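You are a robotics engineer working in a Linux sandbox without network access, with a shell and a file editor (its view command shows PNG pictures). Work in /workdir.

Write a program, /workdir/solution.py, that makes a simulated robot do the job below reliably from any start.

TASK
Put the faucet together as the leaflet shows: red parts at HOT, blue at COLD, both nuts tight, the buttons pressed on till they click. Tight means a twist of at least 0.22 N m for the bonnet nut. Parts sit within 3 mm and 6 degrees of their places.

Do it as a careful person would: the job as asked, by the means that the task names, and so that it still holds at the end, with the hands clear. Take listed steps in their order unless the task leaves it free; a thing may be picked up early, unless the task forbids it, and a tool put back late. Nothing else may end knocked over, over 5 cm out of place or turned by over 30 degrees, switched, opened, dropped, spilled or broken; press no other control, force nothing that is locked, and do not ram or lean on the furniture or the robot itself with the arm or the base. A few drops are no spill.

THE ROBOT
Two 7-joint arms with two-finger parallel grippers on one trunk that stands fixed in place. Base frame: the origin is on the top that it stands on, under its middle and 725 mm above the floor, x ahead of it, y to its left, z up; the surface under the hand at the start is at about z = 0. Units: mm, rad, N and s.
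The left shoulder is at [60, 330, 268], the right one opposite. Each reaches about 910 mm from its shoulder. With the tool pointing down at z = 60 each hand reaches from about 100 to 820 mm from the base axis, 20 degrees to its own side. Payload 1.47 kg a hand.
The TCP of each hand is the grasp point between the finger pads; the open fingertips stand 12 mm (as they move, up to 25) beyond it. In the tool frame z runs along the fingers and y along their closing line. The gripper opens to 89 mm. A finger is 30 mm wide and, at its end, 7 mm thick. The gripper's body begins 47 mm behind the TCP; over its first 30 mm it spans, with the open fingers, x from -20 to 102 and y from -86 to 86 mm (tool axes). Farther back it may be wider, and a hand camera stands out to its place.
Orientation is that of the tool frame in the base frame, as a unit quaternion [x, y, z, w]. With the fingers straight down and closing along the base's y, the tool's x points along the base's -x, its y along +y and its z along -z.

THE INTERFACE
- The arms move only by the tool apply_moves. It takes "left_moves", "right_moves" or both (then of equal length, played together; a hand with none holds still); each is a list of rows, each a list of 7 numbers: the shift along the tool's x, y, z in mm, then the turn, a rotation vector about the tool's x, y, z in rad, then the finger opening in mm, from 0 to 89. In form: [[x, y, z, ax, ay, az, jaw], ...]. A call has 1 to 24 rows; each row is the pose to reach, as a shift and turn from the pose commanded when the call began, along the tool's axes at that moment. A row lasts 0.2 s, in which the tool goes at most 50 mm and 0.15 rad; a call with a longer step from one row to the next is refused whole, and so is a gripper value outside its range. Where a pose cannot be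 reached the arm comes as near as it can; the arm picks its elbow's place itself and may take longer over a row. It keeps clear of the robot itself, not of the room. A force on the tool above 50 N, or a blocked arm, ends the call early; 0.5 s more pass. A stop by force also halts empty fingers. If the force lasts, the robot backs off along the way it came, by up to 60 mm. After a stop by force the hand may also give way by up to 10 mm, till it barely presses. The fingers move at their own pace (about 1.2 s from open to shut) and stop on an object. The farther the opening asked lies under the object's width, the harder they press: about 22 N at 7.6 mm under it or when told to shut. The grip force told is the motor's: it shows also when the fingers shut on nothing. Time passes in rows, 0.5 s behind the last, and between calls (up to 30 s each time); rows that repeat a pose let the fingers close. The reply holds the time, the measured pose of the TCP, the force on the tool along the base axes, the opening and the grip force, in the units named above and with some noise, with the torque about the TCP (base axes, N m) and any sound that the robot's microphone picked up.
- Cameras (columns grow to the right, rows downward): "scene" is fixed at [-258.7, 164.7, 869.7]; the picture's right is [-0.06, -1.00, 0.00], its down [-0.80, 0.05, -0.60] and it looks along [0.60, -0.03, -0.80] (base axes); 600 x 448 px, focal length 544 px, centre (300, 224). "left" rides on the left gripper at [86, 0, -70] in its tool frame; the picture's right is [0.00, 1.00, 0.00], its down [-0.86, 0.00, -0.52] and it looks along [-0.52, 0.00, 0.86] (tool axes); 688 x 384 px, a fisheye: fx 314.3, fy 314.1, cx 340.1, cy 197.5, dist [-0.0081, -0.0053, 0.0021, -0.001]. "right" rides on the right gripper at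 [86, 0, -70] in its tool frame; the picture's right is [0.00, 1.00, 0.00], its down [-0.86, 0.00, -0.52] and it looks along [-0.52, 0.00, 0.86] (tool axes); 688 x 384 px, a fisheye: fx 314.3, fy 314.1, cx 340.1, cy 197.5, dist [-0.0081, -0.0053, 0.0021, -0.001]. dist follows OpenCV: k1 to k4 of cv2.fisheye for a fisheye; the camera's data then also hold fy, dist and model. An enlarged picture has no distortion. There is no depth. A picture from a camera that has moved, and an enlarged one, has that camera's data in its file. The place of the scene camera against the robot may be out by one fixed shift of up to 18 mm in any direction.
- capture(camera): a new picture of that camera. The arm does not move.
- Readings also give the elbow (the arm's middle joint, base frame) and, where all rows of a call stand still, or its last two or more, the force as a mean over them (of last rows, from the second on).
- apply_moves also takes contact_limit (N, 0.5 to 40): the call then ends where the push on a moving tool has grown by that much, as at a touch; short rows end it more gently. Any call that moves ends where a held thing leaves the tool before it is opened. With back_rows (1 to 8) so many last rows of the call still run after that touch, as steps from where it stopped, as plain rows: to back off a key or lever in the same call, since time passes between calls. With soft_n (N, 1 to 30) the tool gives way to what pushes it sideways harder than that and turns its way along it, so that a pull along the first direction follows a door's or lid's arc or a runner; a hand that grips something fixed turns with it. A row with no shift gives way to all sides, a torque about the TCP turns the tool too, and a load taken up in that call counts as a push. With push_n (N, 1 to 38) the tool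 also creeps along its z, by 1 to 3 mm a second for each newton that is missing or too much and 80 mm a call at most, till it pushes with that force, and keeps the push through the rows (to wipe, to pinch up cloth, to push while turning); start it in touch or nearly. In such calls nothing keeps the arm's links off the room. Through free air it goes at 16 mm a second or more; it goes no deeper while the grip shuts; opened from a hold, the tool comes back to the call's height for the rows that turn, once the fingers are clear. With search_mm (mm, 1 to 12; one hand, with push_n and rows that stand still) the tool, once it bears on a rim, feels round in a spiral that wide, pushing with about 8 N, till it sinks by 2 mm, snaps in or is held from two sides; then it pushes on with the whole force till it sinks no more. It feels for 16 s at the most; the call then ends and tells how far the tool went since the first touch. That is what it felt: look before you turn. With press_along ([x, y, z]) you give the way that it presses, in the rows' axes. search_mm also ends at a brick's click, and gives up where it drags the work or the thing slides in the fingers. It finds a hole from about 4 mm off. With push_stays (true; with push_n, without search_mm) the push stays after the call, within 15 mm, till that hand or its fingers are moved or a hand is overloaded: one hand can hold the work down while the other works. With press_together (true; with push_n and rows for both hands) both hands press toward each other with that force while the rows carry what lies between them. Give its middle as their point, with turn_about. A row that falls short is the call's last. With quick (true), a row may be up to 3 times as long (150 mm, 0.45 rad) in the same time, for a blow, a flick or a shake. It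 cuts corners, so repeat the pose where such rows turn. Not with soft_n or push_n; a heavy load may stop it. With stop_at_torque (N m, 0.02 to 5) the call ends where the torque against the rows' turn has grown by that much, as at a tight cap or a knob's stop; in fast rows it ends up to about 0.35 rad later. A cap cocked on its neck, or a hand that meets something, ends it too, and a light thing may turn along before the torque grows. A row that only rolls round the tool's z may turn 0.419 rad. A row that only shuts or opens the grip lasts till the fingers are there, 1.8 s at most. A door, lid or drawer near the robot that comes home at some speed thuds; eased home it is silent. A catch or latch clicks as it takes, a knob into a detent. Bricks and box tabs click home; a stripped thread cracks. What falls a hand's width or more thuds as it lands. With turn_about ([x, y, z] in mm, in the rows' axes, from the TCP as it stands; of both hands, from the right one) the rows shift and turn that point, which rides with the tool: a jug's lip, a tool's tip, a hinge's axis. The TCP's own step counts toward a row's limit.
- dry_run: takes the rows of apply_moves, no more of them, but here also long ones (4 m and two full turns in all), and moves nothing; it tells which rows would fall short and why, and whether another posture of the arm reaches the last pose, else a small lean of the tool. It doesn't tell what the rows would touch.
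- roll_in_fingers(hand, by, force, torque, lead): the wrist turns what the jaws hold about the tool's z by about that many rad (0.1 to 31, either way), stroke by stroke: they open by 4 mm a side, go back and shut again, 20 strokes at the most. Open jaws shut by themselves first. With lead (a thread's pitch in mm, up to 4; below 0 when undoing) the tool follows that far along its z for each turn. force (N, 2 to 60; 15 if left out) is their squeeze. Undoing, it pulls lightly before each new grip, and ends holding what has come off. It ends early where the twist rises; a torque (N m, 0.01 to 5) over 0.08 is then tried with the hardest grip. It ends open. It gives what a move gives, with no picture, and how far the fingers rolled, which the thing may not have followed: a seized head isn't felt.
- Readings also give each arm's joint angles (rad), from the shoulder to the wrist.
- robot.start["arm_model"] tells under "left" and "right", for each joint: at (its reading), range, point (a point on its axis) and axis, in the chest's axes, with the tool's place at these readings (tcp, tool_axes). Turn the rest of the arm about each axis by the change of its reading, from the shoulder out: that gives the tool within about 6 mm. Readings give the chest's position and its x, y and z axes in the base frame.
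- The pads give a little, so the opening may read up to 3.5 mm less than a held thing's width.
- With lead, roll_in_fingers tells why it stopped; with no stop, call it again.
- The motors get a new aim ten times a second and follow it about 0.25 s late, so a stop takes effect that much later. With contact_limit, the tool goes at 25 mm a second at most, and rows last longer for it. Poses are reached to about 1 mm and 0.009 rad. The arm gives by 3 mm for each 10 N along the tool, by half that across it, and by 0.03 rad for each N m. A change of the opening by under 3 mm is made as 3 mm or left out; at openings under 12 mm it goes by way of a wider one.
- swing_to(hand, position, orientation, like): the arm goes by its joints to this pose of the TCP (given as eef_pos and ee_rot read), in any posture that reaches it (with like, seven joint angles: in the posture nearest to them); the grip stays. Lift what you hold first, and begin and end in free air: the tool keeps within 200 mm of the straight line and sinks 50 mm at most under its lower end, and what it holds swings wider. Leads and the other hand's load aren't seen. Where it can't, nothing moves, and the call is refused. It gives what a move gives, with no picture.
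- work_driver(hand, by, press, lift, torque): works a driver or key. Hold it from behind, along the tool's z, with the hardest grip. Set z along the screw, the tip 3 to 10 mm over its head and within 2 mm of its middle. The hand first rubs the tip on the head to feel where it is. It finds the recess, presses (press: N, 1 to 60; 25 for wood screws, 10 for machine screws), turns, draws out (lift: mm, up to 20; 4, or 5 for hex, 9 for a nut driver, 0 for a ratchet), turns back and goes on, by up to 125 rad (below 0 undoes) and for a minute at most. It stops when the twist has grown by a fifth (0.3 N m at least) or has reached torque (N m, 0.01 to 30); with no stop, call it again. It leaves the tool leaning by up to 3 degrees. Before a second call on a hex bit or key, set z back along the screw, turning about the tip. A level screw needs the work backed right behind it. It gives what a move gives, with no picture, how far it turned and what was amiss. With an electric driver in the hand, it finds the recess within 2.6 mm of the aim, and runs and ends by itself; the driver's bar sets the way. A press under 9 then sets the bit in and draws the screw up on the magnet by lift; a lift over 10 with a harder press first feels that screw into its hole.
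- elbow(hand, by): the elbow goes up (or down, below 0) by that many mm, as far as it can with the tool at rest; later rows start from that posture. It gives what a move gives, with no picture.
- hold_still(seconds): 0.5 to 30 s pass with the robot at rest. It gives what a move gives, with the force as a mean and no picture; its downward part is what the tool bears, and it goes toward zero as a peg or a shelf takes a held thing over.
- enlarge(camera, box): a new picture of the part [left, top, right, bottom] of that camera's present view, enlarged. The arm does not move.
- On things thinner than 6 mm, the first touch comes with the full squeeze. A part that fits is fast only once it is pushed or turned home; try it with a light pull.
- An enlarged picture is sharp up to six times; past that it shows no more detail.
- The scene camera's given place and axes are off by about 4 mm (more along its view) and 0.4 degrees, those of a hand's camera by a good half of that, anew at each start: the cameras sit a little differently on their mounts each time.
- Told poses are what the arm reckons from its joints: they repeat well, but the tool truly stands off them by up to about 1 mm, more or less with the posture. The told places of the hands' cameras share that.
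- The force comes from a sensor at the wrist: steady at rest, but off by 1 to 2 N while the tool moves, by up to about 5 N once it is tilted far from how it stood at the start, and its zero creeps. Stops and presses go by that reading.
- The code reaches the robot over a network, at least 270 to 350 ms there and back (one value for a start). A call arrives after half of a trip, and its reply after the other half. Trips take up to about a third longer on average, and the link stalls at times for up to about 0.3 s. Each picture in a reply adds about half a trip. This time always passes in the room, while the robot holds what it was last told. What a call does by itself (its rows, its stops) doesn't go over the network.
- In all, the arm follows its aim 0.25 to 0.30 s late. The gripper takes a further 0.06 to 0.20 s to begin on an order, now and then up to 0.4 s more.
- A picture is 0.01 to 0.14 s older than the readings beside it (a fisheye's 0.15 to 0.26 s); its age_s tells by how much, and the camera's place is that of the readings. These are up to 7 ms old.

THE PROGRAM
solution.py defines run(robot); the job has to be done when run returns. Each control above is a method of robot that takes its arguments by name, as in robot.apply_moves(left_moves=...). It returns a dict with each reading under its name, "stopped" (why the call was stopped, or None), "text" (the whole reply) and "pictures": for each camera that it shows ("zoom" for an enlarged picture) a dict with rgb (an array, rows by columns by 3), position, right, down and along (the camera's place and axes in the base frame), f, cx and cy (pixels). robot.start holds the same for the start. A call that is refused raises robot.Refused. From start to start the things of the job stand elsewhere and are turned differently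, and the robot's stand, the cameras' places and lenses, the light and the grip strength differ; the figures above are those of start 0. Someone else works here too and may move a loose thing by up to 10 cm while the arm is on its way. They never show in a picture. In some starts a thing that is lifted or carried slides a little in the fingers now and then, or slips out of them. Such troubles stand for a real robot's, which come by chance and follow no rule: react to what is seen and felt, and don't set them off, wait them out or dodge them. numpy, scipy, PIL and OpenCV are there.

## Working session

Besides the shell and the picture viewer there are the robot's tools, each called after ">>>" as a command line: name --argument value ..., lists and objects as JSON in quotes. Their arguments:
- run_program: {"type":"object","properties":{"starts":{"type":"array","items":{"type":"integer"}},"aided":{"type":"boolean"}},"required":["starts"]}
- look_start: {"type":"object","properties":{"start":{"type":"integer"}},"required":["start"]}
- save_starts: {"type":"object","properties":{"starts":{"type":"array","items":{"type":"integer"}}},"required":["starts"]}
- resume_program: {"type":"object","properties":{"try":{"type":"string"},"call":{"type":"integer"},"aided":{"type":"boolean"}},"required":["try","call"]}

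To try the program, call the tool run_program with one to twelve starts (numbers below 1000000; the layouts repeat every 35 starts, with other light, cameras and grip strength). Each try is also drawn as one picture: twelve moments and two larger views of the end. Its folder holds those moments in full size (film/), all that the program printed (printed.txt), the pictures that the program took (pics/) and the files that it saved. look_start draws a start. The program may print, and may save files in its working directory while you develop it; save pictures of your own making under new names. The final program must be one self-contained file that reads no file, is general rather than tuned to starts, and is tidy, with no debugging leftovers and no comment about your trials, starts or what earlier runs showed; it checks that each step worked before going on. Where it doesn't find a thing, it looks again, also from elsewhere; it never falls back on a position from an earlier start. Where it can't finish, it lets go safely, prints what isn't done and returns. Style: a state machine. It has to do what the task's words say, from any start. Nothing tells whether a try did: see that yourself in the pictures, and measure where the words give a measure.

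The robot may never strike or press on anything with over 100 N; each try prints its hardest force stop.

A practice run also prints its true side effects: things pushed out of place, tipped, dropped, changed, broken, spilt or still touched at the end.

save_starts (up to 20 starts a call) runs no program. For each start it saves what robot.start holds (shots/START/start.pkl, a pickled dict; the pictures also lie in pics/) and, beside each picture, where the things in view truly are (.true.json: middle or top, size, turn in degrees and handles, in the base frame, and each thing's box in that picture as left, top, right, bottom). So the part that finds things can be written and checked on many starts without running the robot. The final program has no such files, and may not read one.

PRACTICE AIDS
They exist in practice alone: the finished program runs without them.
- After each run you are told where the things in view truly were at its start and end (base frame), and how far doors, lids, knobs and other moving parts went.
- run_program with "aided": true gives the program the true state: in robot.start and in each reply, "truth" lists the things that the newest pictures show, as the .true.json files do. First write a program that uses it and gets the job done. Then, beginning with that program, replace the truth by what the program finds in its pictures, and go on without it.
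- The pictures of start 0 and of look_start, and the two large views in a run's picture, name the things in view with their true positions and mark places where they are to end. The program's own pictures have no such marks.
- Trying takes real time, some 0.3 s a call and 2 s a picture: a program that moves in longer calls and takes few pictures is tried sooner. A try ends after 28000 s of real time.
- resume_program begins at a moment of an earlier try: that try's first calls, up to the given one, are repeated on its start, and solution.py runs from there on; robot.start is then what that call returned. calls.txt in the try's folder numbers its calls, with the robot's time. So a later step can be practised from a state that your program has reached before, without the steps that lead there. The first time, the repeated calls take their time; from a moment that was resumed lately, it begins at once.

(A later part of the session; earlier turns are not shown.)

```bash
cd /workdir/dev; cat p5_room.py p6_arm.py
```

```text
# --------------------------------------------------------------------------
# What stands in the way, and the room that the hand needs
# --------------------------------------------------------------------------

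class Solid:
    """An upright box with rounded corners; its +x face may lean back by that many mm."""

    def __init__(self, frame, middle, half, top, rounding=0.0, bottom=-1000.0, lean=0.0):
        self.frame = Frame(frame.world([*middle, 0.0]), frame.yaw)
        self.half, self.top, self.rounding, self.bottom, self.lean = half, top, rounding, bottom, lean

    def corners(self):
        rim = np.clip(circle(math.sqrt(2), 0.0, around(32))[:, :2], -1, 1) * self.half
        rim = rim + circle(self.rounding, 0.0, around(32))[:, :2]
        upper = np.column_stack([np.minimum(rim[:, 0], self.half[0] + self.rounding - self.lean), rim[:, 1]])
        return self.frame.world(np.vstack([np.column_stack([ring, np.full(32, z)])
                                           for ring, z in ((rim, max(self.bottom, 0.0)), (upper, self.top))]))


def column(place, radius, top, bottom=-1000.0):
    return Solid(Frame(at_height(place, 0), 0), (0, 0), (0, 0), top, radius, bottom)


class Room:
    def __init__(self, solids):
        self.solids = solids
        self.table = np.array([[*s.frame.origin[:2], math.cos(s.frame.yaw), math.sin(s.frame.yaw), *s.half,
                                s.rounding, s.top, s.bottom, s.lean / s.top] for s in solids], np.float32).T

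    def distances(self, points):
        """From each point to the nearest solid; below 0 inside one."""
        middle_x, middle_y, cos, sin, half_x, half_y, rounding, top, bottom, lean = self.table
        x, y, z = np.asarray(points, np.float32).T[:, :, None]
        x, y = (x - middle_x) * cos + (y - middle_y) * sin, (y - middle_y) * cos - (x - middle_x) * sin
        out_x, out_y = np.maximum((x + lean * z - half_x) / np.hypot(1, lean), -x - half_x), np.abs(y) - half_y
        level = beyond(out_x, out_y) - rounding
        return beyond(level, np.maximum(z - top, bottom - z)).min(1)

    def shade(self, view):
        """The pixels of a view that the solids cover."""
        canvas = np.zeros(view.rgb.shape[:2], np.uint8)
        for solid in self.solids:
            corners = solid.corners()
            corners = corners[unit(corners - view.position) @ view.axes[:, 2] > 0.05]
            if len(corners) > 2:
                fill_hull(canvas, view.project(corners), 1)
        return canvas > 0


def beyond(a, b):
    return np.sqrt(np.maximum(a, 0) ** 2 + np.maximum(b, 0) ** 2) + np.minimum(np.maximum(a, b), 0)


BASE = Frame((0, 0, 0), 0)
TRUNK = [column((0, 0), 52, 66), Solid(BASE, (-14, 0), (98, 30), 103, bottom=78),
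         Solid(BASE, (-100, 0), (132, 0), 900, rounding=22, lean=243)]


def faucet_solids(faucet):
    solids = [Solid(faucet, (0, 0), (27, 81), 53), column(faucet.world([ROD_BEHIND, 0, 0]), 7.5, TUBE_TOP + 1)]
    solids += [Solid(faucet, (middle, 0), (half, 4), top, 6.5, bottom) for middle, half, top, bottom in (
        (4, 4, 97, 0), (23, 3, 106, 70), (48, 11, 115, 84), (86, 16, 124, 85))]
    for side in (1, -1):
        seat = faucet.world([0, side * SEAT_OFFSET, 0])
        solids += [column(seat, 21, 70), column(seat, 16, SEAT_TOP + 1)]
    return solids


def lattice(low, high, step):
    """Points on the faces of a box."""
    points = np.stack(np.meshgrid(*[np.linspace(a, b, math.ceil((b - a) / step) + 1) for a, b in zip(low, high)]), -1)
    points = points.reshape(-1, 3)
    return points[np.any((points == low) | (points == high), axis=1)]


HAND_BODY = np.vstack([
    lattice((-20, -52, -100), (27, 52, -47), 18), lattice((-34, -55, -160), (34, 55, -100), 34),
    lattice((-54, -22, -122), (-29, 22, -82), 22), lattice((45, -24, -115), (109, 24, -50), 17),
    lathe((48, -160), (48, -210), (48, -260), sides=10)])
LINK_RADIUS = 58.0


def tip_depth(width):
    """How far the fingertips stand beyond the TCP."""
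    return float(np.interp(width, (0, 8, 20, 38, 60, 89), (24.3, 24.9, 25.1, 24.2, 20.9, 12.3)))


def finger_pieces(width):
    """Both fingers as convex pieces in the tool's frame."""
    inner, tip = width / 2, tip_depth(width)
    knuckle = np.array([0.0, np.interp(width, (20, 46, 89), (61, 72, 86)), -np.interp(width, (20, 46, 89), (47, 54, 72))])
    pivot = np.array([0.0, inner + 22, tip - 42])
    link = np.vstack([np.linspace(pivot, knuckle, 5) + [x, 0, 0] for x in (-10, 10)] + [cuboid((-10, inner + 7, -47), (10, 30 + inner, -47))])
    pieces = [lattice((-15, inner, tip - 50), (15, inner + 7, tip), 10),
              lattice((-10, inner + 7, tip - 45), (10, inner + 15, tip - 9), 12), link]
    return pieces + [piece * [1, -1, 1] for piece in pieces]


@functools.lru_cache(maxsize=64)
def hand_points(width):
    return np.vstack(finger_pieces(width) + [HAND_BODY])


# --------------------------------------------------------------------------
# An arm with its gripper and camera
# --------------------------------------------------------------------------

class Setback(Exception):
    """A step went otherwise than planned."""


class Dropped(Setback):
    """The part has left the fingers."""


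class Arm:
    def __init__(self, robot, name, sign):
        self.robot, self.name, self.sign = robot, name, sign
        self.chain = Chain(robot.start["arm_model"][name], np.array(robot.start["chest position"], float), sign)
        self.held = self.in_hand = self.held_width = self.faucet = None
        self.parked, self.at_rest = False, True
        self.heard = ""
        self.read(robot.start)
        self.aim, self.jaw = self.tool, self.width
        self.lens = robot.start["pictures"][name]
        self.mount = self.tool.inverse().carrying(Pose(self.lens["position"], camera_axes(self.lens)))
        self.mount_error = np.zeros(6)

    def read(self, reply):
        self.tool = Pose(reply[f"{self.name}_eef_pos"], Rotation.from_quat(reply[f"{self.name}_ee_rot"]).as_matrix())
        self.joints = np.array(reply[f"{self.name}_joint angles"], float)
        self.width = float(reply[f"{self.name}_width"])
        self.heard += " ".join(line for line in reply.get("text", "").splitlines() if line.startswith("heard"))
        log_reply(self, reply)  #dev

    def arrive(self, reply, goal):
        """Takes in the reply to a move; tells whether the tool got there."""
        self.read(reply)
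        self.parked = self.at_rest = False
        ended = reply["stopped"] or goal is None
        miss = np.inf if ended else max(self.tool.distance_to(goal), 80 * self.tool.angle_to(goal))
        self.aim = goal if miss < 1.6 else self.tool
        if self.held and self.jaw == 0 and self.width < 0.6 * self.held_width:
            raise Dropped(f"the {self.held} left the fingers")
        return miss < 4

    def settle(self):
        if not self.at_rest:
            self.read(self.robot.hold_still(seconds=0.5))
            self.at_rest = True

    def swing(self, goal, joints):
        note("swing", self.name, goal.origin, np.degrees([yaw_of(goal.axes), math.pi - goal.tilt()]))  #dev
        reply = self.robot.swing_to(hand=self.name, position=goal.origin.tolist(), like=joints.tolist(),
                                    orientation=Rotation.from_matrix(goal.axes).as_quat().tolist())
        if not self.arrive(reply, goal):
            raise Setback(f"the {self.name} arm's swing ended short: {reply['stopped']}")

    def rows(self, poses):
        back = self.aim.inverse()
        return [[*step.origin.tolist(), *rotvec(step.axes).tolist(), float(self.jaw)]
                for step in map(back.carrying, poses)]

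    def follow(self, poses, **options):
        """Goes through the poses; tells whether it reached the last."""
        while poses:
            part, poses = poses[:24], poses[24:]
            note("move", self.name, part[-1].origin, self.jaw, options)  #dev
            reply = self.robot.apply_moves(**{f"{self.name}_moves": self.rows(part)}, **options)
            if not self.arrive(reply, None if "push_n" in options else part[-1]):
                return False
        return True

    def way(self, goal, step=30.0, start=None):
        """Poses along the straight line to the goal."""
        start = start or self.aim
        shift, rotation = goal.origin - start.origin, rotvec(goal.axes @ start.axes.T)
        count = max(1, math.ceil(max(np.linalg.norm(shift) / step, np.linalg.norm(rotation) / 0.12)))
        return [start.turned(rotation * k / count, start.origin).moved(shift * k / count) for k in range(1, count + 1)]

    def go(self, goal, step=30.0, **options):
        return self.follow(self.way(goal, step), **options)

    def grip(self, jaw):
        if jaw == 0 or abs(jaw - self.width) >= 3:
            self.jaw = jaw
            self.follow([self.aim])

    def let_go(self):
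        self.held = None
        self.grip(float(np.clip(self.width + PLAY, 22, 89)))

    def push(self, force, rows=3, **options):
        """Presses straight down."""
        if self.aim.axes[2, 2] > -0.99:
            options["press_along"] = (-self.aim.axes[2]).tolist()
        self.follow([self.aim] * rows, push_n=force, **options)

    def screw(self, by, **options):
        """Turns what lies between the jaws along its thread; returns how far, and why it stopped."""
        reply = self.robot.roll_in_fingers(hand=self.name, by=by, force=20, lead=math.copysign(THREAD_LEAD, by), **options)
        self.held = None
        self.arrive(reply, None)
        self.jaw = self.width
        note("turned", reply["stopped"], "|", [line for line in reply["text"].splitlines() if "rolled" in line])  #dev
        return abs(reply["fingers rolled"]), reply["stopped"] or ""

    def posture(self, goal):
        return self.chain.posture(goal.origin, goal.axes)

    def links(self, joints):
        """The middles of balls that fill the arm from the shoulder on, and the tool's pose."""
        points, axes, tcp, tool_axes = self.chain.forward(joints)
        inward = -self.sign * axes[1]
        balls = [np.linspace(points[1] + 60 * inward, points[2], 4), np.linspace(points[3], points[4], 7),
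                 points[3] + np.outer((40, -40), axes[3]), points[5] + np.outer((30, -30), axes[5])]
        return np.vstack(balls), Pose(tcp, tool_axes)

    def clearance(self, room, joints, width, load=None):
        """The least gap between the room's solids and the arm, the hand or the points of its load."""
        (_, *balls), tool = self.links(joints)
        points = hand_points(round(width))
        gaps = room.distances(np.vstack([balls, tool.world(points if load is None else np.vstack([points, load]))]))
        return min(gaps[:len(balls)].min() - LINK_RADIUS, gaps[len(balls):].min())

    def load(self):
        return self.in_hand.world(self.held.kind.shape.points[::3]) if self.held else None

    def solids(self, joints):
        balls, tool = self.links(joints)
        balls = np.vstack([balls, tool.world([[0, 0, -20], [0, 0, -100], [0, 0, -200], [60, 0, -90]])])
        return [column(ball, LINK_RADIUS, ball[2] + LINK_RADIUS, ball[2] - LINK_RADIUS) for ball in balls]

    def foot(self):
        return column(self.chain.shoulder, 64, 200)

    def view(self, picture):
        return corrected_view(picture, self.tool.axes, self.mount_error)

    def capture(self):
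        return self.view(self.robot.capture(camera=self.name)["pictures"][self.name])

    def enlarge(self, point, half):
        """A picture of the surroundings of a point; its place is reckoned from the tool's, which moves go by."""
        self.settle()
        camera = self.tool.carrying(self.mount)
        wide = View(self.lens, camera.origin, camera.axes)
        reach = int(np.clip(half * wide.scale(point), 24, 190))
        x, y = np.clip(wide.project(point), reach, wide.size - reach).astype(int).tolist()
        picture = self.robot.enlarge(camera=self.name, box=[x - reach, y - reach, x + reach, y + reach])["pictures"]["zoom"]
        log_zoom(self, picture, point)  #dev
        return dict(picture, position=self.tool.origin + camera_axes(picture) @ (self.mount.origin @ self.mount.axes))

    def fingers_in(self, view):
        canvas = np.zeros(view.rgb.shape[:2], np.uint8)
        for piece in finger_pieces(self.width):
            fill_hull(canvas, view.project(self.tool.world(piece)), 1)
        return cv2.dilate(canvas, np.ones((7, 7)))


def corrected_view(picture, tool_axes, error):
    """The view of a camera that sits off its told place by a shift and a turn in the tool's axes."""
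    return View(picture, picture["position"] + tool_axes @ error[:3], turn(tool_axes @ error[3:6]) @ camera_axes(picture))


def calibrate(sightings, faucet):
    """The camera's mounting error and the faucet's frame that suit the sightings of the seats, or None."""
    def misses(values):
        frame = Frame([*values[6:8], 0.0], values[8])
        found = []
        for picture, tool_axes, side, pixel in sightings:
            view, seat = corrected_view(picture, tool_axes, values), frame.world([0, side * SEAT_OFFSET, SEAT_TOP])
            found.extend((view.project(seat) - pixel) / view.scale(seat) / 0.2)
        return np.concatenate([found, values[:3] / 2.5, values[3:6] / 0.005])

    fit = least_squares(misses, [0] * 6 + [*faucet.origin[:2], faucet.yaw], loss="soft_l1",
                        x_scale=[1] * 3 + [0.005] * 3 + [1, 1, 0.01])
    note("calibrate", fit.x[:3], fit.x[3:6] * 1000, fit.x[6:8], np.degrees(fit.x[8]), 0.2 * fit.fun[:-6])  #dev
    agreeing = np.sum(np.linalg.norm(fit.fun[:-6].reshape(-1, 2), axis=1) < 3)
    return (fit.x[:6], Frame([*fit.x[6:8], 0.0], fit.x[8])) if agreeing >= 7 else None
```

```bash
cd /workdir/dev; cat p7_bench.py
```

```text
# --------------------------------------------------------------------------
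# What is known of the bench
# --------------------------------------------------------------------------

class Kind:
    """How a kind of part is gripped, and the heights of its foot on the way to its place.

    There are count of them in each colour.
    grip and floor are heights on the part: the pads' middle, and the lowest place for the fingertips.
    Let go at a tilt of up to tipping, it falls upright. It enters its place at entry, comes to rest at
    rest and ends at home, turned by one of spins against the faucet. There the fingertips can feel its
    top when they are open by straddle. Holds are further points, each with its width, by which it can
    be got out of a tight spot."""

    def __init__(self, name, count, *, grip, floor, tipping, entry, rest, home, spins, straddle=0, holds=()):
        self.name, self.shape, self.count = name, SHAPES[name], count
        self.grip, self.floor, self.tipping, self.holds = grip, floor, tipping, holds
        self.entry, self.rest, self.home, self.spins, self.straddle = entry, rest, home, spins, straddle
        self.gripped = self.shape.points if name == "handle" else self.shape.pieces[-1][1]


STEM_TOP = 125.0
CARTRIDGE = Kind("cartridge", 1, grip=60, floor=42, tipping=0.06, holds=[(5 * UP, 20)],
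                 entry=SEAT_TOP, rest=56.2, home=56.2, spins=(QUARTER, -QUARTER))
NUT = Kind("nut", 2, grip=7, floor=2, tipping=0.7,
           entry=STEM_TOP, rest=76.8, home=72.6, spins=around(4), straddle=27)
HANDLE = Kind("handle", 2, grip=15, floor=2, tipping=0.35, holds=[(knob, 13.8) for knob in circle(29, 15, around(4))],
              entry=STEM_TOP, rest=96, home=96, spins=around(4), straddle=15)
BUTTON = Kind("button", 1, grip=6, floor=2, tipping=0.55,
              entry=STEM_TOP, rest=120.8, home=120, spins=around(24))
ROD = Kind("rod", 1, grip=76, floor=45, tipping=0, holds=[(z * UP, 4.2) for z in (45, 25, 5)],
           entry=TUBE_TOP, rest=56, home=56, spins=around(12))
KINDS = (CARTRIDGE, NUT, HANDLE, BUTTON, ROD)


class Part:
    """Ground is the height of the top that a part lies over, and level that of its own lowest point.

    Merit tells how well it has been made out; a mounted part sits at its place on the faucet, but not home."""

    def __init__(self, kind, paint, pose, ground=0.0, sleeved=False):
        self.kind, self.paint, self.pose, self.ground, self.level = kind, paint, pose, ground, ground
        self.looks = SHAPES["rod in sleeve"] if sleeved else kind.shape
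        self.lettered = self.has_room = self.mounted = self.doubted = False
        self.merit = 0.0

    def __str__(self):
        return f"{self.paint or ''} {self.kind.name}".strip()

    def middle(self):
        return self.pose.world(self.kind.shape.middle)

    def upright(self):
        return self.pose.tilt() < 0.2

    def engaged(self):
        """Whether it sits in or on its place, short of home."""
        return self.mounted and self.level < self.kind.home + 12

    def level_axis(self):
        """Whether it stands on its foot or on its head."""
        return math.sin(self.pose.tilt()) < 0.2

    def solids(self, margin):
        pieces = [self.pose.world(points) for _, points in self.kind.shape.pieces]
        if self.kind is HANDLE and self.level_axis():
            frame, top = Frame(at_height(self.pose.origin, 0), bearing(self.pose.axes[:, 0])), np.vstack(pieces)[:, 2].max()
            return [Solid(frame, (0, 0), half, top + 1, radius + margin)
                    for half, radius in (((0, 0), 12), ((22, 0), 7), ((0, 22), 7))]
        return [column(p.mean(0), np.linalg.norm((p - p.mean(0))[:, :2], axis=1).max() + margin, p[:, 2].max() + 1)
                for p in ([np.vstack(pieces)] if self.kind is HANDLE else pieces[-3:])]


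class Step:
    """One part to be put in place, on the HOT or COLD side or (the rod) between them."""

    def __init__(self, kind, side, label):
        self.kind, self.side, self.label = kind, side, label
        self.paint = {"HOT": "red", "COLD": "blue"}[label] if kind in (CARTRIDGE, BUTTON) else None
        self.setbacks, self.searches, self.regrips, self.shunned = 0, 0, 0, []

    def __str__(self):
        return f"{self.paint or ''} {self.kind.name} at {self.label}".strip()

    def place(self, faucet, z):
        return faucet.world([0 if self.side else ROD_BEHIND, self.side * SEAT_OFFSET, z])

    def result(self, faucet):
        return Part(self.kind, self.paint, Pose(self.place(faucet, self.kind.home), faucet.axes))

    def takes(self, part):
        return part.kind is self.kind and part.paint == self.paint

    def shuns(self, part):
        """Whether an earlier go at this spot has failed, and the part has been found there anew since."""
        return any(grasp.part is not part and apart(grasp.part.middle(), part.middle()) < 8 for grasp in self.shunned)


class Bench:
    def __init__(self, faucet, leaflet, block, looks):
        self.faucet, self.leaflet, self.block = faucet, leaflet, block
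        self.loose, self.placed, self.strangers = [], [], []
        self.rod_in_sleeve, self.allowance = True, 10
        self.back = faucet.local(leaflet.world([[-LEAFLET_HALF[0], side * LEAFLET_HALF[1], 0] for side in (1, -1)]))[:, 0].min()
        self.points = np.dstack([*np.meshgrid(GRID_X, GRID_Y, indexing="ij"), np.zeros((len(GRID_X), len(GRID_Y)))])
        table = plan_view(looks, lambda look: look.table, 0.0, np.nanmax)
        gaps = Room(self.furniture() + self.wall()).distances(self.points.reshape(-1, 3)).reshape(table.shape)
        self.bare = (table > 0.5) & (gaps > 0)
        self.open_ground = (gaps > 8) & (GRID_X[:, None] > -60)
        self.unseen = self.open_ground.copy()

    def board(self):
        return Solid(self.faucet, BOARD_MIDDLE, np.add(BOARD_HALF, 1), BOARD_TOP)

    def wooden(self):
        return [self.board(), Solid(self.block, (0, 0), np.add(BLOCK_HALF, 4), BLOCK_TOP)]

    def stand(self, margin):
        return Solid(self.leaflet, (0, 0), np.add(LEAFLET_HALF, margin), LEAFLET_TOP + margin, lean=LEAFLET_LEAN)

    def wall(self):
        return [Solid(self.faucet, (self.back - 1000, 0), (1000, 3000), 3000)]

    def furniture(self):
        return TRUNK + self.wooden() + [self.stand(self.allowance)] + faucet_solids(self.faucet)

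    def solids(self):
        sleeve = [column(self.block.world([*BLOCK_ROD, 0]), 12, 41)]
        placed = [solid for part in self.placed for solid in part.solids(0.5)]
        return self.furniture() + self.wall() + sleeve + self.strangers + placed

    def closeup(self, arm, point, half, paint):
        """An enlarged view of the surroundings of a point."""
        view = arm.view(arm.enlarge(point, half))
        known = [solid for part in self.placed for solid in part.solids(2)]
        known += [column(self.faucet.world([0, side * SEAT_OFFSET, 0]), 17, SEAT_TOP, 66) for side in (1, -1)]
        known = Room(known + [self.stand(6)]).shade(view) & (arm.held is None)
        screens = Room(self.wooden() + faucet_solids(self.faucet))
        return Closeup(view, paint, arm.fingers_in(view), Room(self.wooden()).shade(view), known, screens)

    def levels(self, view, pixel):
        """The places at which a thing at this pixel may lie: on the table, the board or the block."""
        tops = [Room([solid]) for solid in self.wooden()]
        places = [at_height(view.on_level(pixel, level + 10), level) for level in (0.0, BOARD_TOP, BLOCK_TOP)]
        found = [place for place, top in zip(places[1:], tops) if top.distances([place - 5 * UP])[0] < 0]
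        return found + [places[0]] * bool(Room(self.wooden()).distances([places[0]])[0] > -15)

    def bears(self, part):
        """Whether the part lies on the top that it is taken to lie on, and not inside the wood."""
        middle = part.middle()
        if part.ground == 0:
            return Room(self.wooden()).distances([middle])[0] > -4
        return Room(self.wooden()).distances([at_height(middle, part.ground - 8)])[0] < 4

    def tops(self):
        """Spots that cover the top of the board, and spots that cover that of the block."""
        return ([self.faucet.world([x, y, BOARD_TOP]) for x in (62, -12) for y in (0, 76, -76)],
                [self.block.world([x, 0, BLOCK_TOP]) for x in (35, -35)])

    def note_rod(self):
        looks = SHAPES["rod in sleeve"]
        pose = looks.resting(np.eye(3), self.block.world([*BLOCK_ROD, BLOCK_TOP]))
        self.loose.append(Part(ROD, None, pose, BLOCK_TOP, sleeved=True))

    def enter(self, part):
        """Lists a loose part in place of whatever was made out less well at that spot."""
        rivals = [other for other in self.loose if other.paint == part.paint and apart(other.middle(), part.middle()) < 24]
        if all(other.doubted or other.merit < part.merit for other in rivals):
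            self.loose = [other for other in self.loose if other not in rivals] + [part]
            note("found", part, part.middle(), round(math.degrees(part.pose.tilt())))  #dev

    def missing(self, kind, paint):
        """How many such parts have yet to be found."""
        return kind.count - sum(part.kind is kind and part.paint == paint for part in self.loose + self.placed)

    def stock(self, step):
        """The loose parts to choose from for a step: one that is in its way, or else the best made out."""
        parts = sorted(filter(step.takes, self.loose), key=lambda part: -part.merit)
        return [part for part in parts if part.mounted] or parts[:len(parts) + self.missing(step.kind, step.paint)]

    def note_stranger(self, view, pixel):
        """Keeps the hand away from a thing of unknown height that shows at a pixel."""
        if Room(self.furniture()).distances([view.on_level(pixel, 0.0)])[0] > 50 and len(self.strangers) < 24:
            self.strangers += [column(view.on_level(pixel, z), 35, z + 25) for z in (40, 105, 170)]

    def free_places(self, room, shoulder, hint):
        """Bare spots of the table within easy reach, the roomiest and nearest to the hint first."""
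        spots = self.points[::5, ::5][ndimage.binary_erosion(self.bare, iterations=12)[::5, ::5]]
        gaps = np.minimum(room.distances(spots + 5 * UP), room.distances(spots + 90 * UP))
        cost = 0.5 * np.linalg.norm(spots[:, :2] - hint[:2], axis=1) + 5 * np.maximum(110 - gaps, 0)
        cost += 3 * np.maximum(np.abs(np.linalg.norm(spots[:, :2] - shoulder[:2], axis=1) - 460) - 110, 0)
        cost += 3 * np.maximum(200 - spots[:, 0], 0)
        places = []
        for spot in spots[np.argsort(cost)]:
            if len(places) < 8 and all(apart(spot, place) > 70 for place in places):
                places.append(spot)
        return places

    def spot(self, look, feet):
        """Pixels of blobs that may be loose parts, each with the (kind, paint) that it could be and its area."""
        view = look.view
        never = Room(TRUNK + feet + [self.stand(6)]).shade(view)
        faucet = Room(faucet_solids(self.faucet) + [s for part in self.placed for s in part.solids(3)] + [
            Solid(self.faucet, (LABEL_AHEAD, side * SEAT_OFFSET), np.add(LABEL_HALF, 4), BOARD_TOP, bottom=BOARD_TOP)
            for side in (1, -1)] + [column(self.block.world([*BLOCK_ROD, 0]), 16, 85, BLOCK_TOP)]).shade(view)
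        wood = cv2.dilate(Room(self.wooden()).shade(view).astype(np.uint8), np.ones((5, 5))) > 0
        close, wide = (cv2.medianBlur(np.clip(80 * look.value, 0, 255).astype(np.uint8), size) / 80 for size in (31, 71))
        odd = (np.abs(look.value - close) > 0.3 * close) & look.seen & ~wood
        classes = [(look.red, 50, [(CARTRIDGE, "red"), (BUTTON, "red")]),
                   (look.blue, 50, [(CARTRIDGE, "blue"), (BUTTON, "blue")]),
                   (look.brass, 200, [(NUT, None)]),
                   (look.white & ~wood & (look.value > np.minimum(1.2 * wide, 1.9)), 200, [(HANDLE, None), (NUT, None)])]
        if not self.rod_in_sleeve:
            classes.append((odd, 40, [(ROD, None)]))
        blobs = []
        for mask, least, kinds in classes:
            mask = cv2.morphologyEx((mask & ~never & ~faucet).astype(np.uint8), cv2.MORPH_CLOSE, np.ones((5, 5)))
            count, _, stats, pixels = cv2.connectedComponentsWithStats(mask)
            for (_, _, width, height, area), pixel in zip(stats[1:], pixels[1:]):
                place = view.on_level(pixel, 10.0)
                scale = view.scale(place)
                if (least < area / scale ** 2 < 6000 and max(width, height) / scale < 120 and view.shows(pixel, 8)
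                        and view.rays(pixel)[2] < -0.55 and self.faucet.local(place)[0] > self.back):
                    blobs.append((pixel, kinds, area / scale ** 2))
        pixels = view.project(self.points)
        shown = sample((look.seen & ~never & ~faucet & ~wood).astype(np.uint8), pixels) > 0
        self.unseen &= ~(shown & view.shows(pixels, 20) & (unit(self.points - view.position)[..., 2] < -0.65))
        return blobs

    def knows(self, view, pixel):
        for part in (part for part in self.loose if not part.doubted):
            ends = view.project(part.pose.world(np.linspace(0, part.kind.shape.height, 6)[:, None] * UP))
            if np.linalg.norm(ends - pixel, axis=1).min() < (part.kind.shape.radius + 7) * view.scale(part.pose.origin):
                return True
        return False

    def next_sight(self, hint, spread):
        """The middle of the likeliest ground that hasn't been seen, or None."""
        weight = np.exp(-np.sum((self.points[..., :2] - hint[:2]) ** 2, -1) / spread ** 2) + 0.01 * near(self.faucet.origin, 600)
        gain = ndimage.gaussian_filter(self.unseen * weight, 15) * self.unseen
        if gain.max() < 0.002:
            return None
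        place = self.points[np.unravel_index(np.argmax(gain), gain.shape)]
        self.unseen &= ~near(place, 40)
        return place
```

```bash
cd /workdir/dev; cat p8_plan.py
```

```text
# --------------------------------------------------------------------------
# Moving the arms through the room
# --------------------------------------------------------------------------

CRUISE, HOVER = 180.0, 150.0


def lowest(tool, width):
    """The height of the hand's lowest point; the body counts as lower than it is."""
    heights = tool.world(hand_points(round(width)))[:, 2]
    return min(heights.min(), heights[-len(HAND_BODY):].min() - 5)


def fits(arm, room, tool, width, gap):
    """The arm's clearance with the tool at a pose, or None if it is under the gap or the pose is out of reach."""
    if room.distances(tool.world(hand_points(round(width)))).min() < gap:
        return None
    joints = arm.posture(tool)
    clearance = None if joints is None else arm.clearance(room, joints, width)
    return clearance if clearance is not None and clearance >= gap else None


def waypoints(arm, goal):
    """Poses in free air through which a way to the goal may lead."""
    shoulder, poses, twists = arm.chain.shoulder, [], []
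    for end in (arm.tool, goal):
        outward, reach = bearing(end.origin - shoulder), apart(end.origin, shoulder)
        twists.append(wrap(yaw_of(end.axes) - outward))
        poses += [Pose(at_height(shoulder + radius * heading(outward), z), end.axes)
                  for radius in {reach, np.clip(reach, 300, 600)} for z in (240, 310, 430) if z > end.origin[2] + 15]
        poses += [end.moved(z * UP) for z in (45, 90) if arm.held and end.origin[2] + z < 225]
    return poses + [Pose(at_height(shoulder + radius * heading(outward), z), pointing_down(outward + np.mean(twists)))
                    for outward in arm.sign * np.radians(np.arange(-100, 81, 30))
                    for radius, z in ((280, 300), (280, 460), (420, 460), (540, 300))]


class Roadmap:
    """Postures between an arm's present one (the first) and a goal (the last), with the swings that join them.

    The lane is where the hand may be low: at both ends and, with a part in it, straight between them."""

    def __init__(self, arm, room, goal):
        self.arm, self.room, self.load = arm, room, arm.load()
        nodes = [(pose, arm.posture(pose)) for pose in waypoints(arm, goal)]
        self.nodes = [(arm.tool, arm.joints), *(node for node in nodes if node[1] is not None), (goal, arm.posture(goal))]
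        self.ends = [(pose, joints, arm.clearance(room, joints, arm.width, self.load))
                     for pose, joints in (self.nodes[0], self.nodes[-1])]
        self.lane = np.linspace(arm.tool.origin[:2], goal.origin[:2], 20 if arm.held else 2)
        self.floor = min(50, self.lowest(arm.tool) - 5, self.lowest(goal) - 5)
        self.barred = set()

    def lowest(self, tool):
        hand = lowest(tool, self.arm.width)
        return hand if self.load is None else min(hand, tool.world(self.load)[:, 2].min())

    def length(self, a, b):
        return np.abs((self.nodes[a][1] - self.nodes[b][1]) * [1, 1, 1, 1, 0.6, 0.6, 0.3]).max()

    def clear(self, a, b, gap):
        """Whether a swing keeps the gap, and stays high outside the lane."""
        arm, count = self.arm, 2 + int(self.length(a, b) / 0.05)
        for joints in np.linspace(self.nodes[a][1], self.nodes[b][1], count)[1:]:
            tool = arm.links(joints)[1]
            in_lane = np.linalg.norm(self.lane - tool.origin[:2], axis=1).min() < 110
            if self.lowest(tool) < (self.floor if in_lane else CRUISE):
                return False
            slack = min(start - 2 + 60 * np.abs(joints - posture)[:6].max() for _, posture, start in self.ends)
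            if arm.clearance(self.room, joints, arm.width, self.load) < min(gap, slack):
                return False
        return True

    def route(self, first, gap):
        """The numbers of the nodes on the shortest clear way to the goal, or None."""
        last, reached, queue = len(self.nodes) - 1, set(), [(0.0, 0.0, [first])]
        while queue:
            _, cost, path = heapq.heappop(queue)
            if path[-1] in reached or len(path) > 1 and not self.clear(*path[-2:], gap):
                continue
            if path[-1] == last:
                return path
            reached.add(path[-1])
            for node in set(range(1, last + 1)) - reached:
                if (path[-1], node) not in self.barred:
                    total = cost + 0.6 + self.length(path[-1], node)
                    heapq.heappush(queue, (total + (node != last) * (0.6 + self.length(node, last)), total, path + [node]))
        return None


class Mover:
    """Takes one arm at a time about the bench and keeps the other out of its way."""

    def __init__(self, robot, arms, bench):
        self.robot, self.arms, self.bench = robot, arms, bench

    def other(self, arm):
        return self.arms[arm is self.arms[0]]

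    def room(self, without=None, extra=()):
        loose = [solid for part in self.bench.loose if part is not without for solid in part.solids(3)]
        return Room([*self.bench.solids(), *(arm.foot() for arm in self.arms), *loose, *extra])

    def swing_along(self, arm, goal):
        """Tells whether the arm found a way to the goal."""
        other, joints = self.other(arm), arm.posture(goal)
        rival = other.solids(other.joints)
        if joints is None or arm.clearance(Room(rival), joints, arm.width) < -25:
            return False
        roadmap, at = Roadmap(arm, self.room(extra=rival), goal), 0
        while len(roadmap.barred) < 3:
            path = roadmap.route(at, 20) or roadmap.route(at, 6)
            if path is None:
                break
            for node in path[1:]:
                try:
                    arm.swing(*roadmap.nodes[node])
                except self.robot.Refused as refusal:
                    note("refused", str(refusal)[:300])  #dev
                    roadmap.barred.add((at, node))
                    break
                at = node
            else:
                return True
        return False

    def parking_places(self, arm, busy):
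        """Yields places at which an arm can wait, first those that leave the most room to the busy solids."""
        room, rival, options = self.room(), Room(busy), []
        for (radius, z), yaw in itertools.product(((300, 420), (400, 480), (520, 480)), (30, 50, 70, 10, -10, -25, -50, 100)):
            yaw = arm.sign * math.radians(yaw)
            place = Pose(at_height(arm.chain.shoulder + radius * heading(yaw), z), pointing_down(yaw))
            gap = fits(arm, room, place, 89, 0)
            if gap is not None:
                options.append((min(gap, 60) + min(arm.clearance(rival, arm.posture(place), 89), 130), place))
        yield from (place for _, place in sorted(options, key=lambda option: -round(option[0])))

    def park(self, arm, places):
        """Takes the arm to the first of the next few places that it can get to."""
        if any(self.swing_along(arm, place) for place in itertools.islice(places, 5)):
            arm.parked = True

    def reach(self, arm, goal):
        """Takes the arm to the goal and the other one out of its way; tells whether there was a way."""
        other, joints = self.other(arm), arm.posture(goal)
        if joints is None:
            return False
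        busy = arm.solids(joints)
        places = self.parking_places(other, busy)
        if not other.parked or other.clearance(Room(busy), other.joints, 89) < 40:
            self.park(other, places)
        for _ in range(3):
            if self.swing_along(arm, goal):
                return True
            self.park(other, places)
        return False

    def travel(self, arm, goal):
        if not self.reach(arm, goal):
            raise Setback(f"there is no clear way for the {arm.name} arm")

    def rise(self, arm, height):
        """Lifts the hand straight up till it and its load are at the height, or as far as there is room."""
        low = arm.aim.world(arm.load())[:, 2].min() if arm.held else lowest(arm.aim, arm.width)
        room = self.room()
        gap = min(2.0, arm.clearance(room, arm.joints, arm.width) - 2)
        for share in (1.0, 0.7, 0.4) if height > low + 3 else ():
            goal = arm.aim.moved(share * (height - low) * UP)
            if all(fits(arm, room, pose, arm.width, gap) is not None for pose in arm.way(goal)):
                arm.go(goal, step=25)
                return

    def vantages(self, place, preferred):
        """Yields arms with poses of their tools from which their cameras have a wide view of the place."""
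        room, options, given = self.room(), [], []
        for arm in self.arms:
            outward = bearing(place - arm.chain.shoulder)
            for yaw, lean, distance in itertools.product(outward + around(8), (0.0, 0.3, 0.55), (340, 430)):
                axes = pointing_down(yaw, LOOK_DOWN + lean)
                origin = place - distance * axes @ arm.mount.axes[:, 2] - axes @ arm.mount.origin
                cost = 3 * lean + distance / 200 + 0.1 * abs(wrap(yaw - outward)) + 0.3 * (arm is not preferred)
                options.append((cost + self.trespass(arm, origin) / 20, arm, Pose(origin, axes)))
        for _, arm, tool in sorted(options, key=lambda option: option[0]):
            eye = tool.world(arm.mount.origin)
            if all(np.linalg.norm(eye - other) > 120 for other in given) and fits(arm, room, tool, 89, 30):
                given.append(eye)
                yield arm, tool

    def trespass(self, arm, point):
        """A cost for working close to the other arm's shoulder."""
        return 0.25 * max(0.0, 280 - apart(point, self.other(arm).chain.shoulder))


# --------------------------------------------------------------------------
# Choosing grips
# --------------------------------------------------------------------------

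LOOK_DOWN = math.radians(31.2)
PLAY = 11.0


def lie_of(part):
    """The yaw to which a part's grips refer."""
    x, y, z = part.pose.axes.T
    if part.level_axis():
        return bearing(x)
    return bearing(min(x, y, key=lambda arm: abs(arm[2])) if part.kind is HANDLE and abs(z[2]) > 0.7 else z)


class Grasp:
    """A way to take a part: the hand's yaw against the part, its pitch and its shift across the pads.

    It grips the part where it is meant to be gripped, from end to end, or at one of its further holds.
    The fingertips reach beyond the gripped point by bite."""

    def __init__(self, arm, part, yaw, pitch, shift, hold=None):
        self.arm, self.part, self.pitch, self.shift, self.hold = arm, part, pitch, shift, hold
        kind, axes = part.kind, pointing_down(lie_of(part) + yaw, pitch)
        self.lengthwise = abs(axes[:, 1] @ part.pose.axes[:, 2]) > 0.5
        point, points = (kind.shape.middle, kind.shape.points) if self.lengthwise else (kind.grip * UP, kind.gripped)
        self.point, self.width = hold or (point, float(np.ptp(part.pose.world(points) @ axes[:, 1])))
        self.opening = float(np.clip(self.width + PLAY, 22, 89))
        middle = part.pose.world(self.point) + shift * axes[:, 0]
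        floor = part.pose.origin[2] + kind.floor if part.upright() else part.level + 1.6
        self.bite = min(15 if part.upright() else 7, (middle[2] - 15 * abs(axes[2, 0]) - floor) / -axes[2, 2])
        self.tool = Pose(middle + (self.bite - max(tip_depth(self.width), tip_depth(self.opening))) * axes[:, 2], axes)
        self.hover = self.gap = None

    def renewed(self):
        """The like grip on the part as it is now known to lie."""
        yaw = yaw_of(self.tool.axes) - lie_of(self.part)
        if not self.part.level_axis() or self.part.kind.shape.period:
            yaw -= wrap(yaw, QUARTER)
        spot = self.tool.world(tip_depth(self.width) * UP)
        holds = self.part.kind.holds if self.hold else ()
        hold = min(holds, key=lambda hold: np.linalg.norm(self.part.pose.world(hold[0]) - spot), default=None)
        return Grasp(self.arm, self.part, yaw, self.pitch, self.shift, hold)

    def sound(self):
        """Whether the pads get a hold of the part, and of no wider piece of it than the one meant."""
        kind = self.part.kind
        x, y, z = self.tool.local(self.part.pose.world(kind.shape.points)).T
        between = y[(np.abs(x) < 16.5) & (z < tip_depth(self.width) + 1)]
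        if kind is CARTRIDGE and np.any(np.abs(between) > self.width / 2 + 1.5):
            return False
        return self.bite > 0.5 and not (self.lengthwise and kind is ROD)

    def direct(self):
        """Whether the part can go to its place in this grip."""
        if self.part.kind is ROD:
            return not self.hold and self.part.pose.axes[:, 2] @ self.tool.axes[:, 2] < -0.7
        return not self.hold and self.part.upright() and self.pitch == 0 and self.shift == 0

    def in_hand(self, tool):
        """The part's pose in the tool's frame once the pads have squared it."""
        pose = tool.inverse().carrying(self.part.pose)
        point, axis = pose.world(self.point), pose.axes[:, 2]
        if not self.lengthwise:
            pose = pose.turned(np.cross(axis, unit(axis * [1, 0, 1])), point)
            if self.part.kind is not HANDLE and not self.part.lettered:
                pose = pose.turned(wrap(bearing(pose.axes[1]), QUARTER) * pose.axes[:, 2], point)
        return pose.moved([0, -point[1], 0])

    def approach(self, room, least):
        """Finds a straight way in from free air that keeps at least that gap; tells whether there is one."""
        self.hover, self.gap = None, fits(self.arm, room, self.tool, self.opening, least)
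        if self.gap is None or lowest(self.tool, self.width) < self.part.ground + 1.2:
            return False
        start, self.gap = self.gap, least
        load = self.part.pose.world(self.part.kind.shape.points[::3])
        for lean in dict.fromkeys((self.pitch / 2, self.pitch, 0.0, self.pitch + 0.35, self.pitch - 0.35)):
            back, gap = -pointing_down(yaw_of(self.tool.axes), lean)[:, 2], start
            drawn, lifted = (min(room.distances(load + z * way).min() for z in (10, 25, 45, 70)) for way in (back, UP))
            for distance in range(22, 200, 22) if drawn >= min(lifted, 5) - 0.5 else ():
                pose = self.tool.moved(distance * back)
                gap = min(gap, fits(self.arm, room, pose, self.opening, self.gap) or -np.inf)
                if gap <= self.gap:
                    break
                if distance > 150 or distance > 60 and room.distances(pose.world(hand_points(round(self.opening)))).min() > 20:
                    self.hover, self.gap = pose, gap
                    break
            if self.hover is not None and (self.gap > min(start - 1, 6) or self.part.level > 0):
                break
        return self.hover is not None


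def grasps(arm, part):
    yaws = around(24 if part.level_axis() and not part.kind.shape.period else 4)
    if part.engaged() or part.looks is not part.kind.shape:
        slants = [(0, 0)]
    elif part.upright():
        slants = itertools.product((0, 8, -8, 15, -15, 30, -30, 45, 60), (0, 7, -7, 11, -11))
    else:
        slants = itertools.product(range(-35, 70, 5), (0, 6, -6, 11, -11))
    options = [Grasp(arm, part, yaw, math.radians(pitch), shift) for pitch, shift in slants for yaw in yaws]
    for hold, pitch, yaw in itertools.product(part.kind.holds, (0, 0.12, -0.12, 0.25, -0.25), yaws):
        outward = unit(part.pose.axes @ (hold[0] - part.kind.shape.middle))
        if abs(outward @ heading(lie_of(part) + yaw)) > 0.8 and not part.mounted:
            options.append(Grasp(arm, part, yaw, pitch, 0, hold))
    return [grasp for grasp in options if grasp.sound()]


def attitudes(part, in_hand, width, leeway=1.0):
    """Ways to set a held part down at the origin, as (cost, tool's pose), the best first.

    The hand turns it about the closing line: upright, or so far that it falls upright; from its
    head onto its side; or not at all. Where the hand would meet the table, the part has a way to fall;
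    leeway is a factor on how far it may."""
    kind, axis, closing = part.kind, part.pose.axes[:, 2], part.pose.axes @ in_hand.axes[1]
    tilt = math.atan2(np.cross(UP, axis) @ closing, axis[2])
    goals = [(tilt, 60)]
    if abs(axis @ closing) < 0.5:
        goals += [(share * kind.tipping, 8 * abs(share)) for share in (0, 0.5, -0.5, 1, -1) if kind.tipping]
        goals += [(side * (QUARTER + extra), 30 + 60 * extra) for side in (1, -1) for extra in (0, 0.15)
                  if abs(tilt) > 2.2 or kind is ROD and part.upright()]
    options, limit = [], leeway * (2 if kind is CARTRIDGE else 7)
    for goal, cost in goals:
        tool = kind.shape.resting(turn((goal - tilt) * closing) @ part.pose.axes, np.zeros(3)).carrying(in_hand.inverse())
        fall = max(0.0, 1.5 - lowest(tool, width))
        if tool.axes[2, 2] < -0.1:
            options.append((cost + 1.5 * fall + 80 * (fall > limit), tool.moved(fall * UP)))
    return sorted(options, key=lambda option: option[0])


class Planner:
    """Finds grips that lead on to the part's place, or to a spot on the table where it can be gripped anew."""

    def __init__(self, mover):
        self.mover, self.bench = mover, mover.bench

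    def best_grasp(self, parts, step, busy_arm, least, extra=()):
        """The handiest grip on one of the parts; without a step, one for moving it aside."""
        options = []
        for part, arm in itertools.product(parts, self.mover.arms):
            room, place = self.mover.room(part, extra), part.pose.origin
            base = 3 * (arm is not busy_arm) + 40 * (not part.upright()) + self.mover.trespass(arm, place)
            base += 0.01 * abs(apart(place, arm.chain.shoulder) - 430)
            for grasp in grasps(arm, part):
                cost = base + 30 * (not grasp.direct()) + 12 * abs(grasp.pitch) + 0.3 * abs(grasp.shift)
                cost += 2 * max(0.0, 4 - grasp.bite) + 10 * grasp.lengthwise + 20 * bool(grasp.hold)
                cost += 1.5 * abs(wrap(yaw_of(grasp.tool.axes) - bearing(place - arm.chain.shoulder)))
                cost += sum(20 + 30 * (failed.tool.angle_to(grasp.tool) < 0.4)
                            for failed in (step.shunned if step else ())
                            if failed.arm is arm and apart(failed.tool.origin, place) < 60)
                options.append((cost, grasp, room))
        best, lowest_cost = None, np.inf
        for cost, grasp, room in sorted(options, key=lambda option: option[0]):
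            if cost >= lowest_cost:
                break
            ways = [] if step and grasp.direct() else attitudes(grasp.part, grasp.in_hand(grasp.tool), grasp.width)
            cost += ways[0][0] if ways else 0
            if cost < lowest_cost and grasp.approach(room, least):
                cost += 40 * math.exp(-grasp.gap / 5)
                if cost < lowest_cost and self.leads_on(grasp, step):
                    best, lowest_cost = grasp, cost
        note("grasp", best and (best.arm.name, str(best.part), best.tool.origin, np.degrees([yaw_of(best.tool.axes), best.pitch]), best.shift, round(float(best.gap), 1), round(float(best.bite), 1), round(float(lowest_cost))))  #dev
        return best

    def leads_on(self, grasp, step):
        hold = grasp.arm, grasp.part, grasp.in_hand(grasp.tool), grasp.width
        if step and grasp.direct():
            return self.placing(*hold, step) is not None
        return any(self.resting_places(*hold, choosy=True))

    def placing(self, arm, part, in_hand, width, step):
        """The part's pose at its place that suits the arm best, or None.

        The rod shows best from the spout's side, where the faucet isn't behind it."""
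        kind, room, options = part.kind, self.mover.room(part), []
        for turned in (0.0, math.pi)[:1 + (part.paint == "red")] if part.lettered else kind.spins:
            goal = Pose(step.place(arm.faucet, kind.rest), spin(arm.faucet.yaw + turned))
            tool = goal.carrying(in_hand.inverse())
            gap = fits(arm, room, tool, width + PLAY, 0.5)
            if gap is not None and fits(arm, room, tool.moved((HOVER - kind.rest) * UP), width, 10) is not None:
                wrist = abs(wrap(yaw_of(tool.axes) - bearing(tool.origin - arm.chain.shoulder)))
                backdrop = (kind is ROD) * abs(wrap(yaw_of(tool.axes) - arm.faucet.yaw))
                options.append((8 * math.exp(-gap / 5) + (2 if kind is NUT else 0.5) * wrist + backdrop, goal))
        return min(options, key=lambda option: option[0])[1] if options else None

    def resting_places(self, arm, part, in_hand, width, choosy=False):
        """Yields poses of the tool that set the part down on bare table; if choosy, only in the best ways.

        A part that is left lying gets, if it can, a place and a direction that suit the slanting grip to come."""
        room, ways = self.mover.room(part), attitudes(part, in_hand, width, 1.0 if choosy else 1.7)
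        places = self.bench.free_places(room, arm.chain.shoulder, part.middle())
        tools = [tool for cost, tool in ways if cost <= ways[0][0] + 10 or not choosy]
        sense, slant = (-1, 0.9) if part.kind is ROD else (1, -0.55)
        for tool, ahead, place in itertools.product(tools, (True, False), places):
            axis, outward = sense * tool.axes @ in_hand.axes[:, 2], bearing(place - arm.chain.shoulder)
            lying = abs(axis[2]) < 0.5
            for yaw in outward + np.array(sorted(wrap(around(8)), key=abs)):
                turned = tool.turned((yaw - (bearing(axis) if lying else yaw_of(tool.axes))) * UP, np.zeros(3)).moved(place)
                poses = [turned, turned.moved(60 * UP)]
                poses += [Pose(place + 35 * UP, pointing_down(yaw, slant))] * (ahead and bool(lying))
                if all(fits(arm, room, pose, width + PLAY, 12) is not None for pose in poses):
                    yield turned
                    break

    def hemmed_in(self, steps):
        """A loose part that the hand could hardly get at once the steps before its own are done, or None."""
        faucet = self.bench.faucet
        for part in self.bench.loose:
            before = list(itertools.takewhile(lambda step, part=part: not step.takes(part), steps))
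            if not part.has_room and 0 < len(before) < len(steps) and apart(part.pose.origin, faucet.origin) < 190:
                part.has_room = True
                solids = [solid for step in before for solid in step.result(faucet).solids(0.5)]
                if self.best_grasp([part], None, None, 5.0, solids) is None:
                    return part
        return None
```

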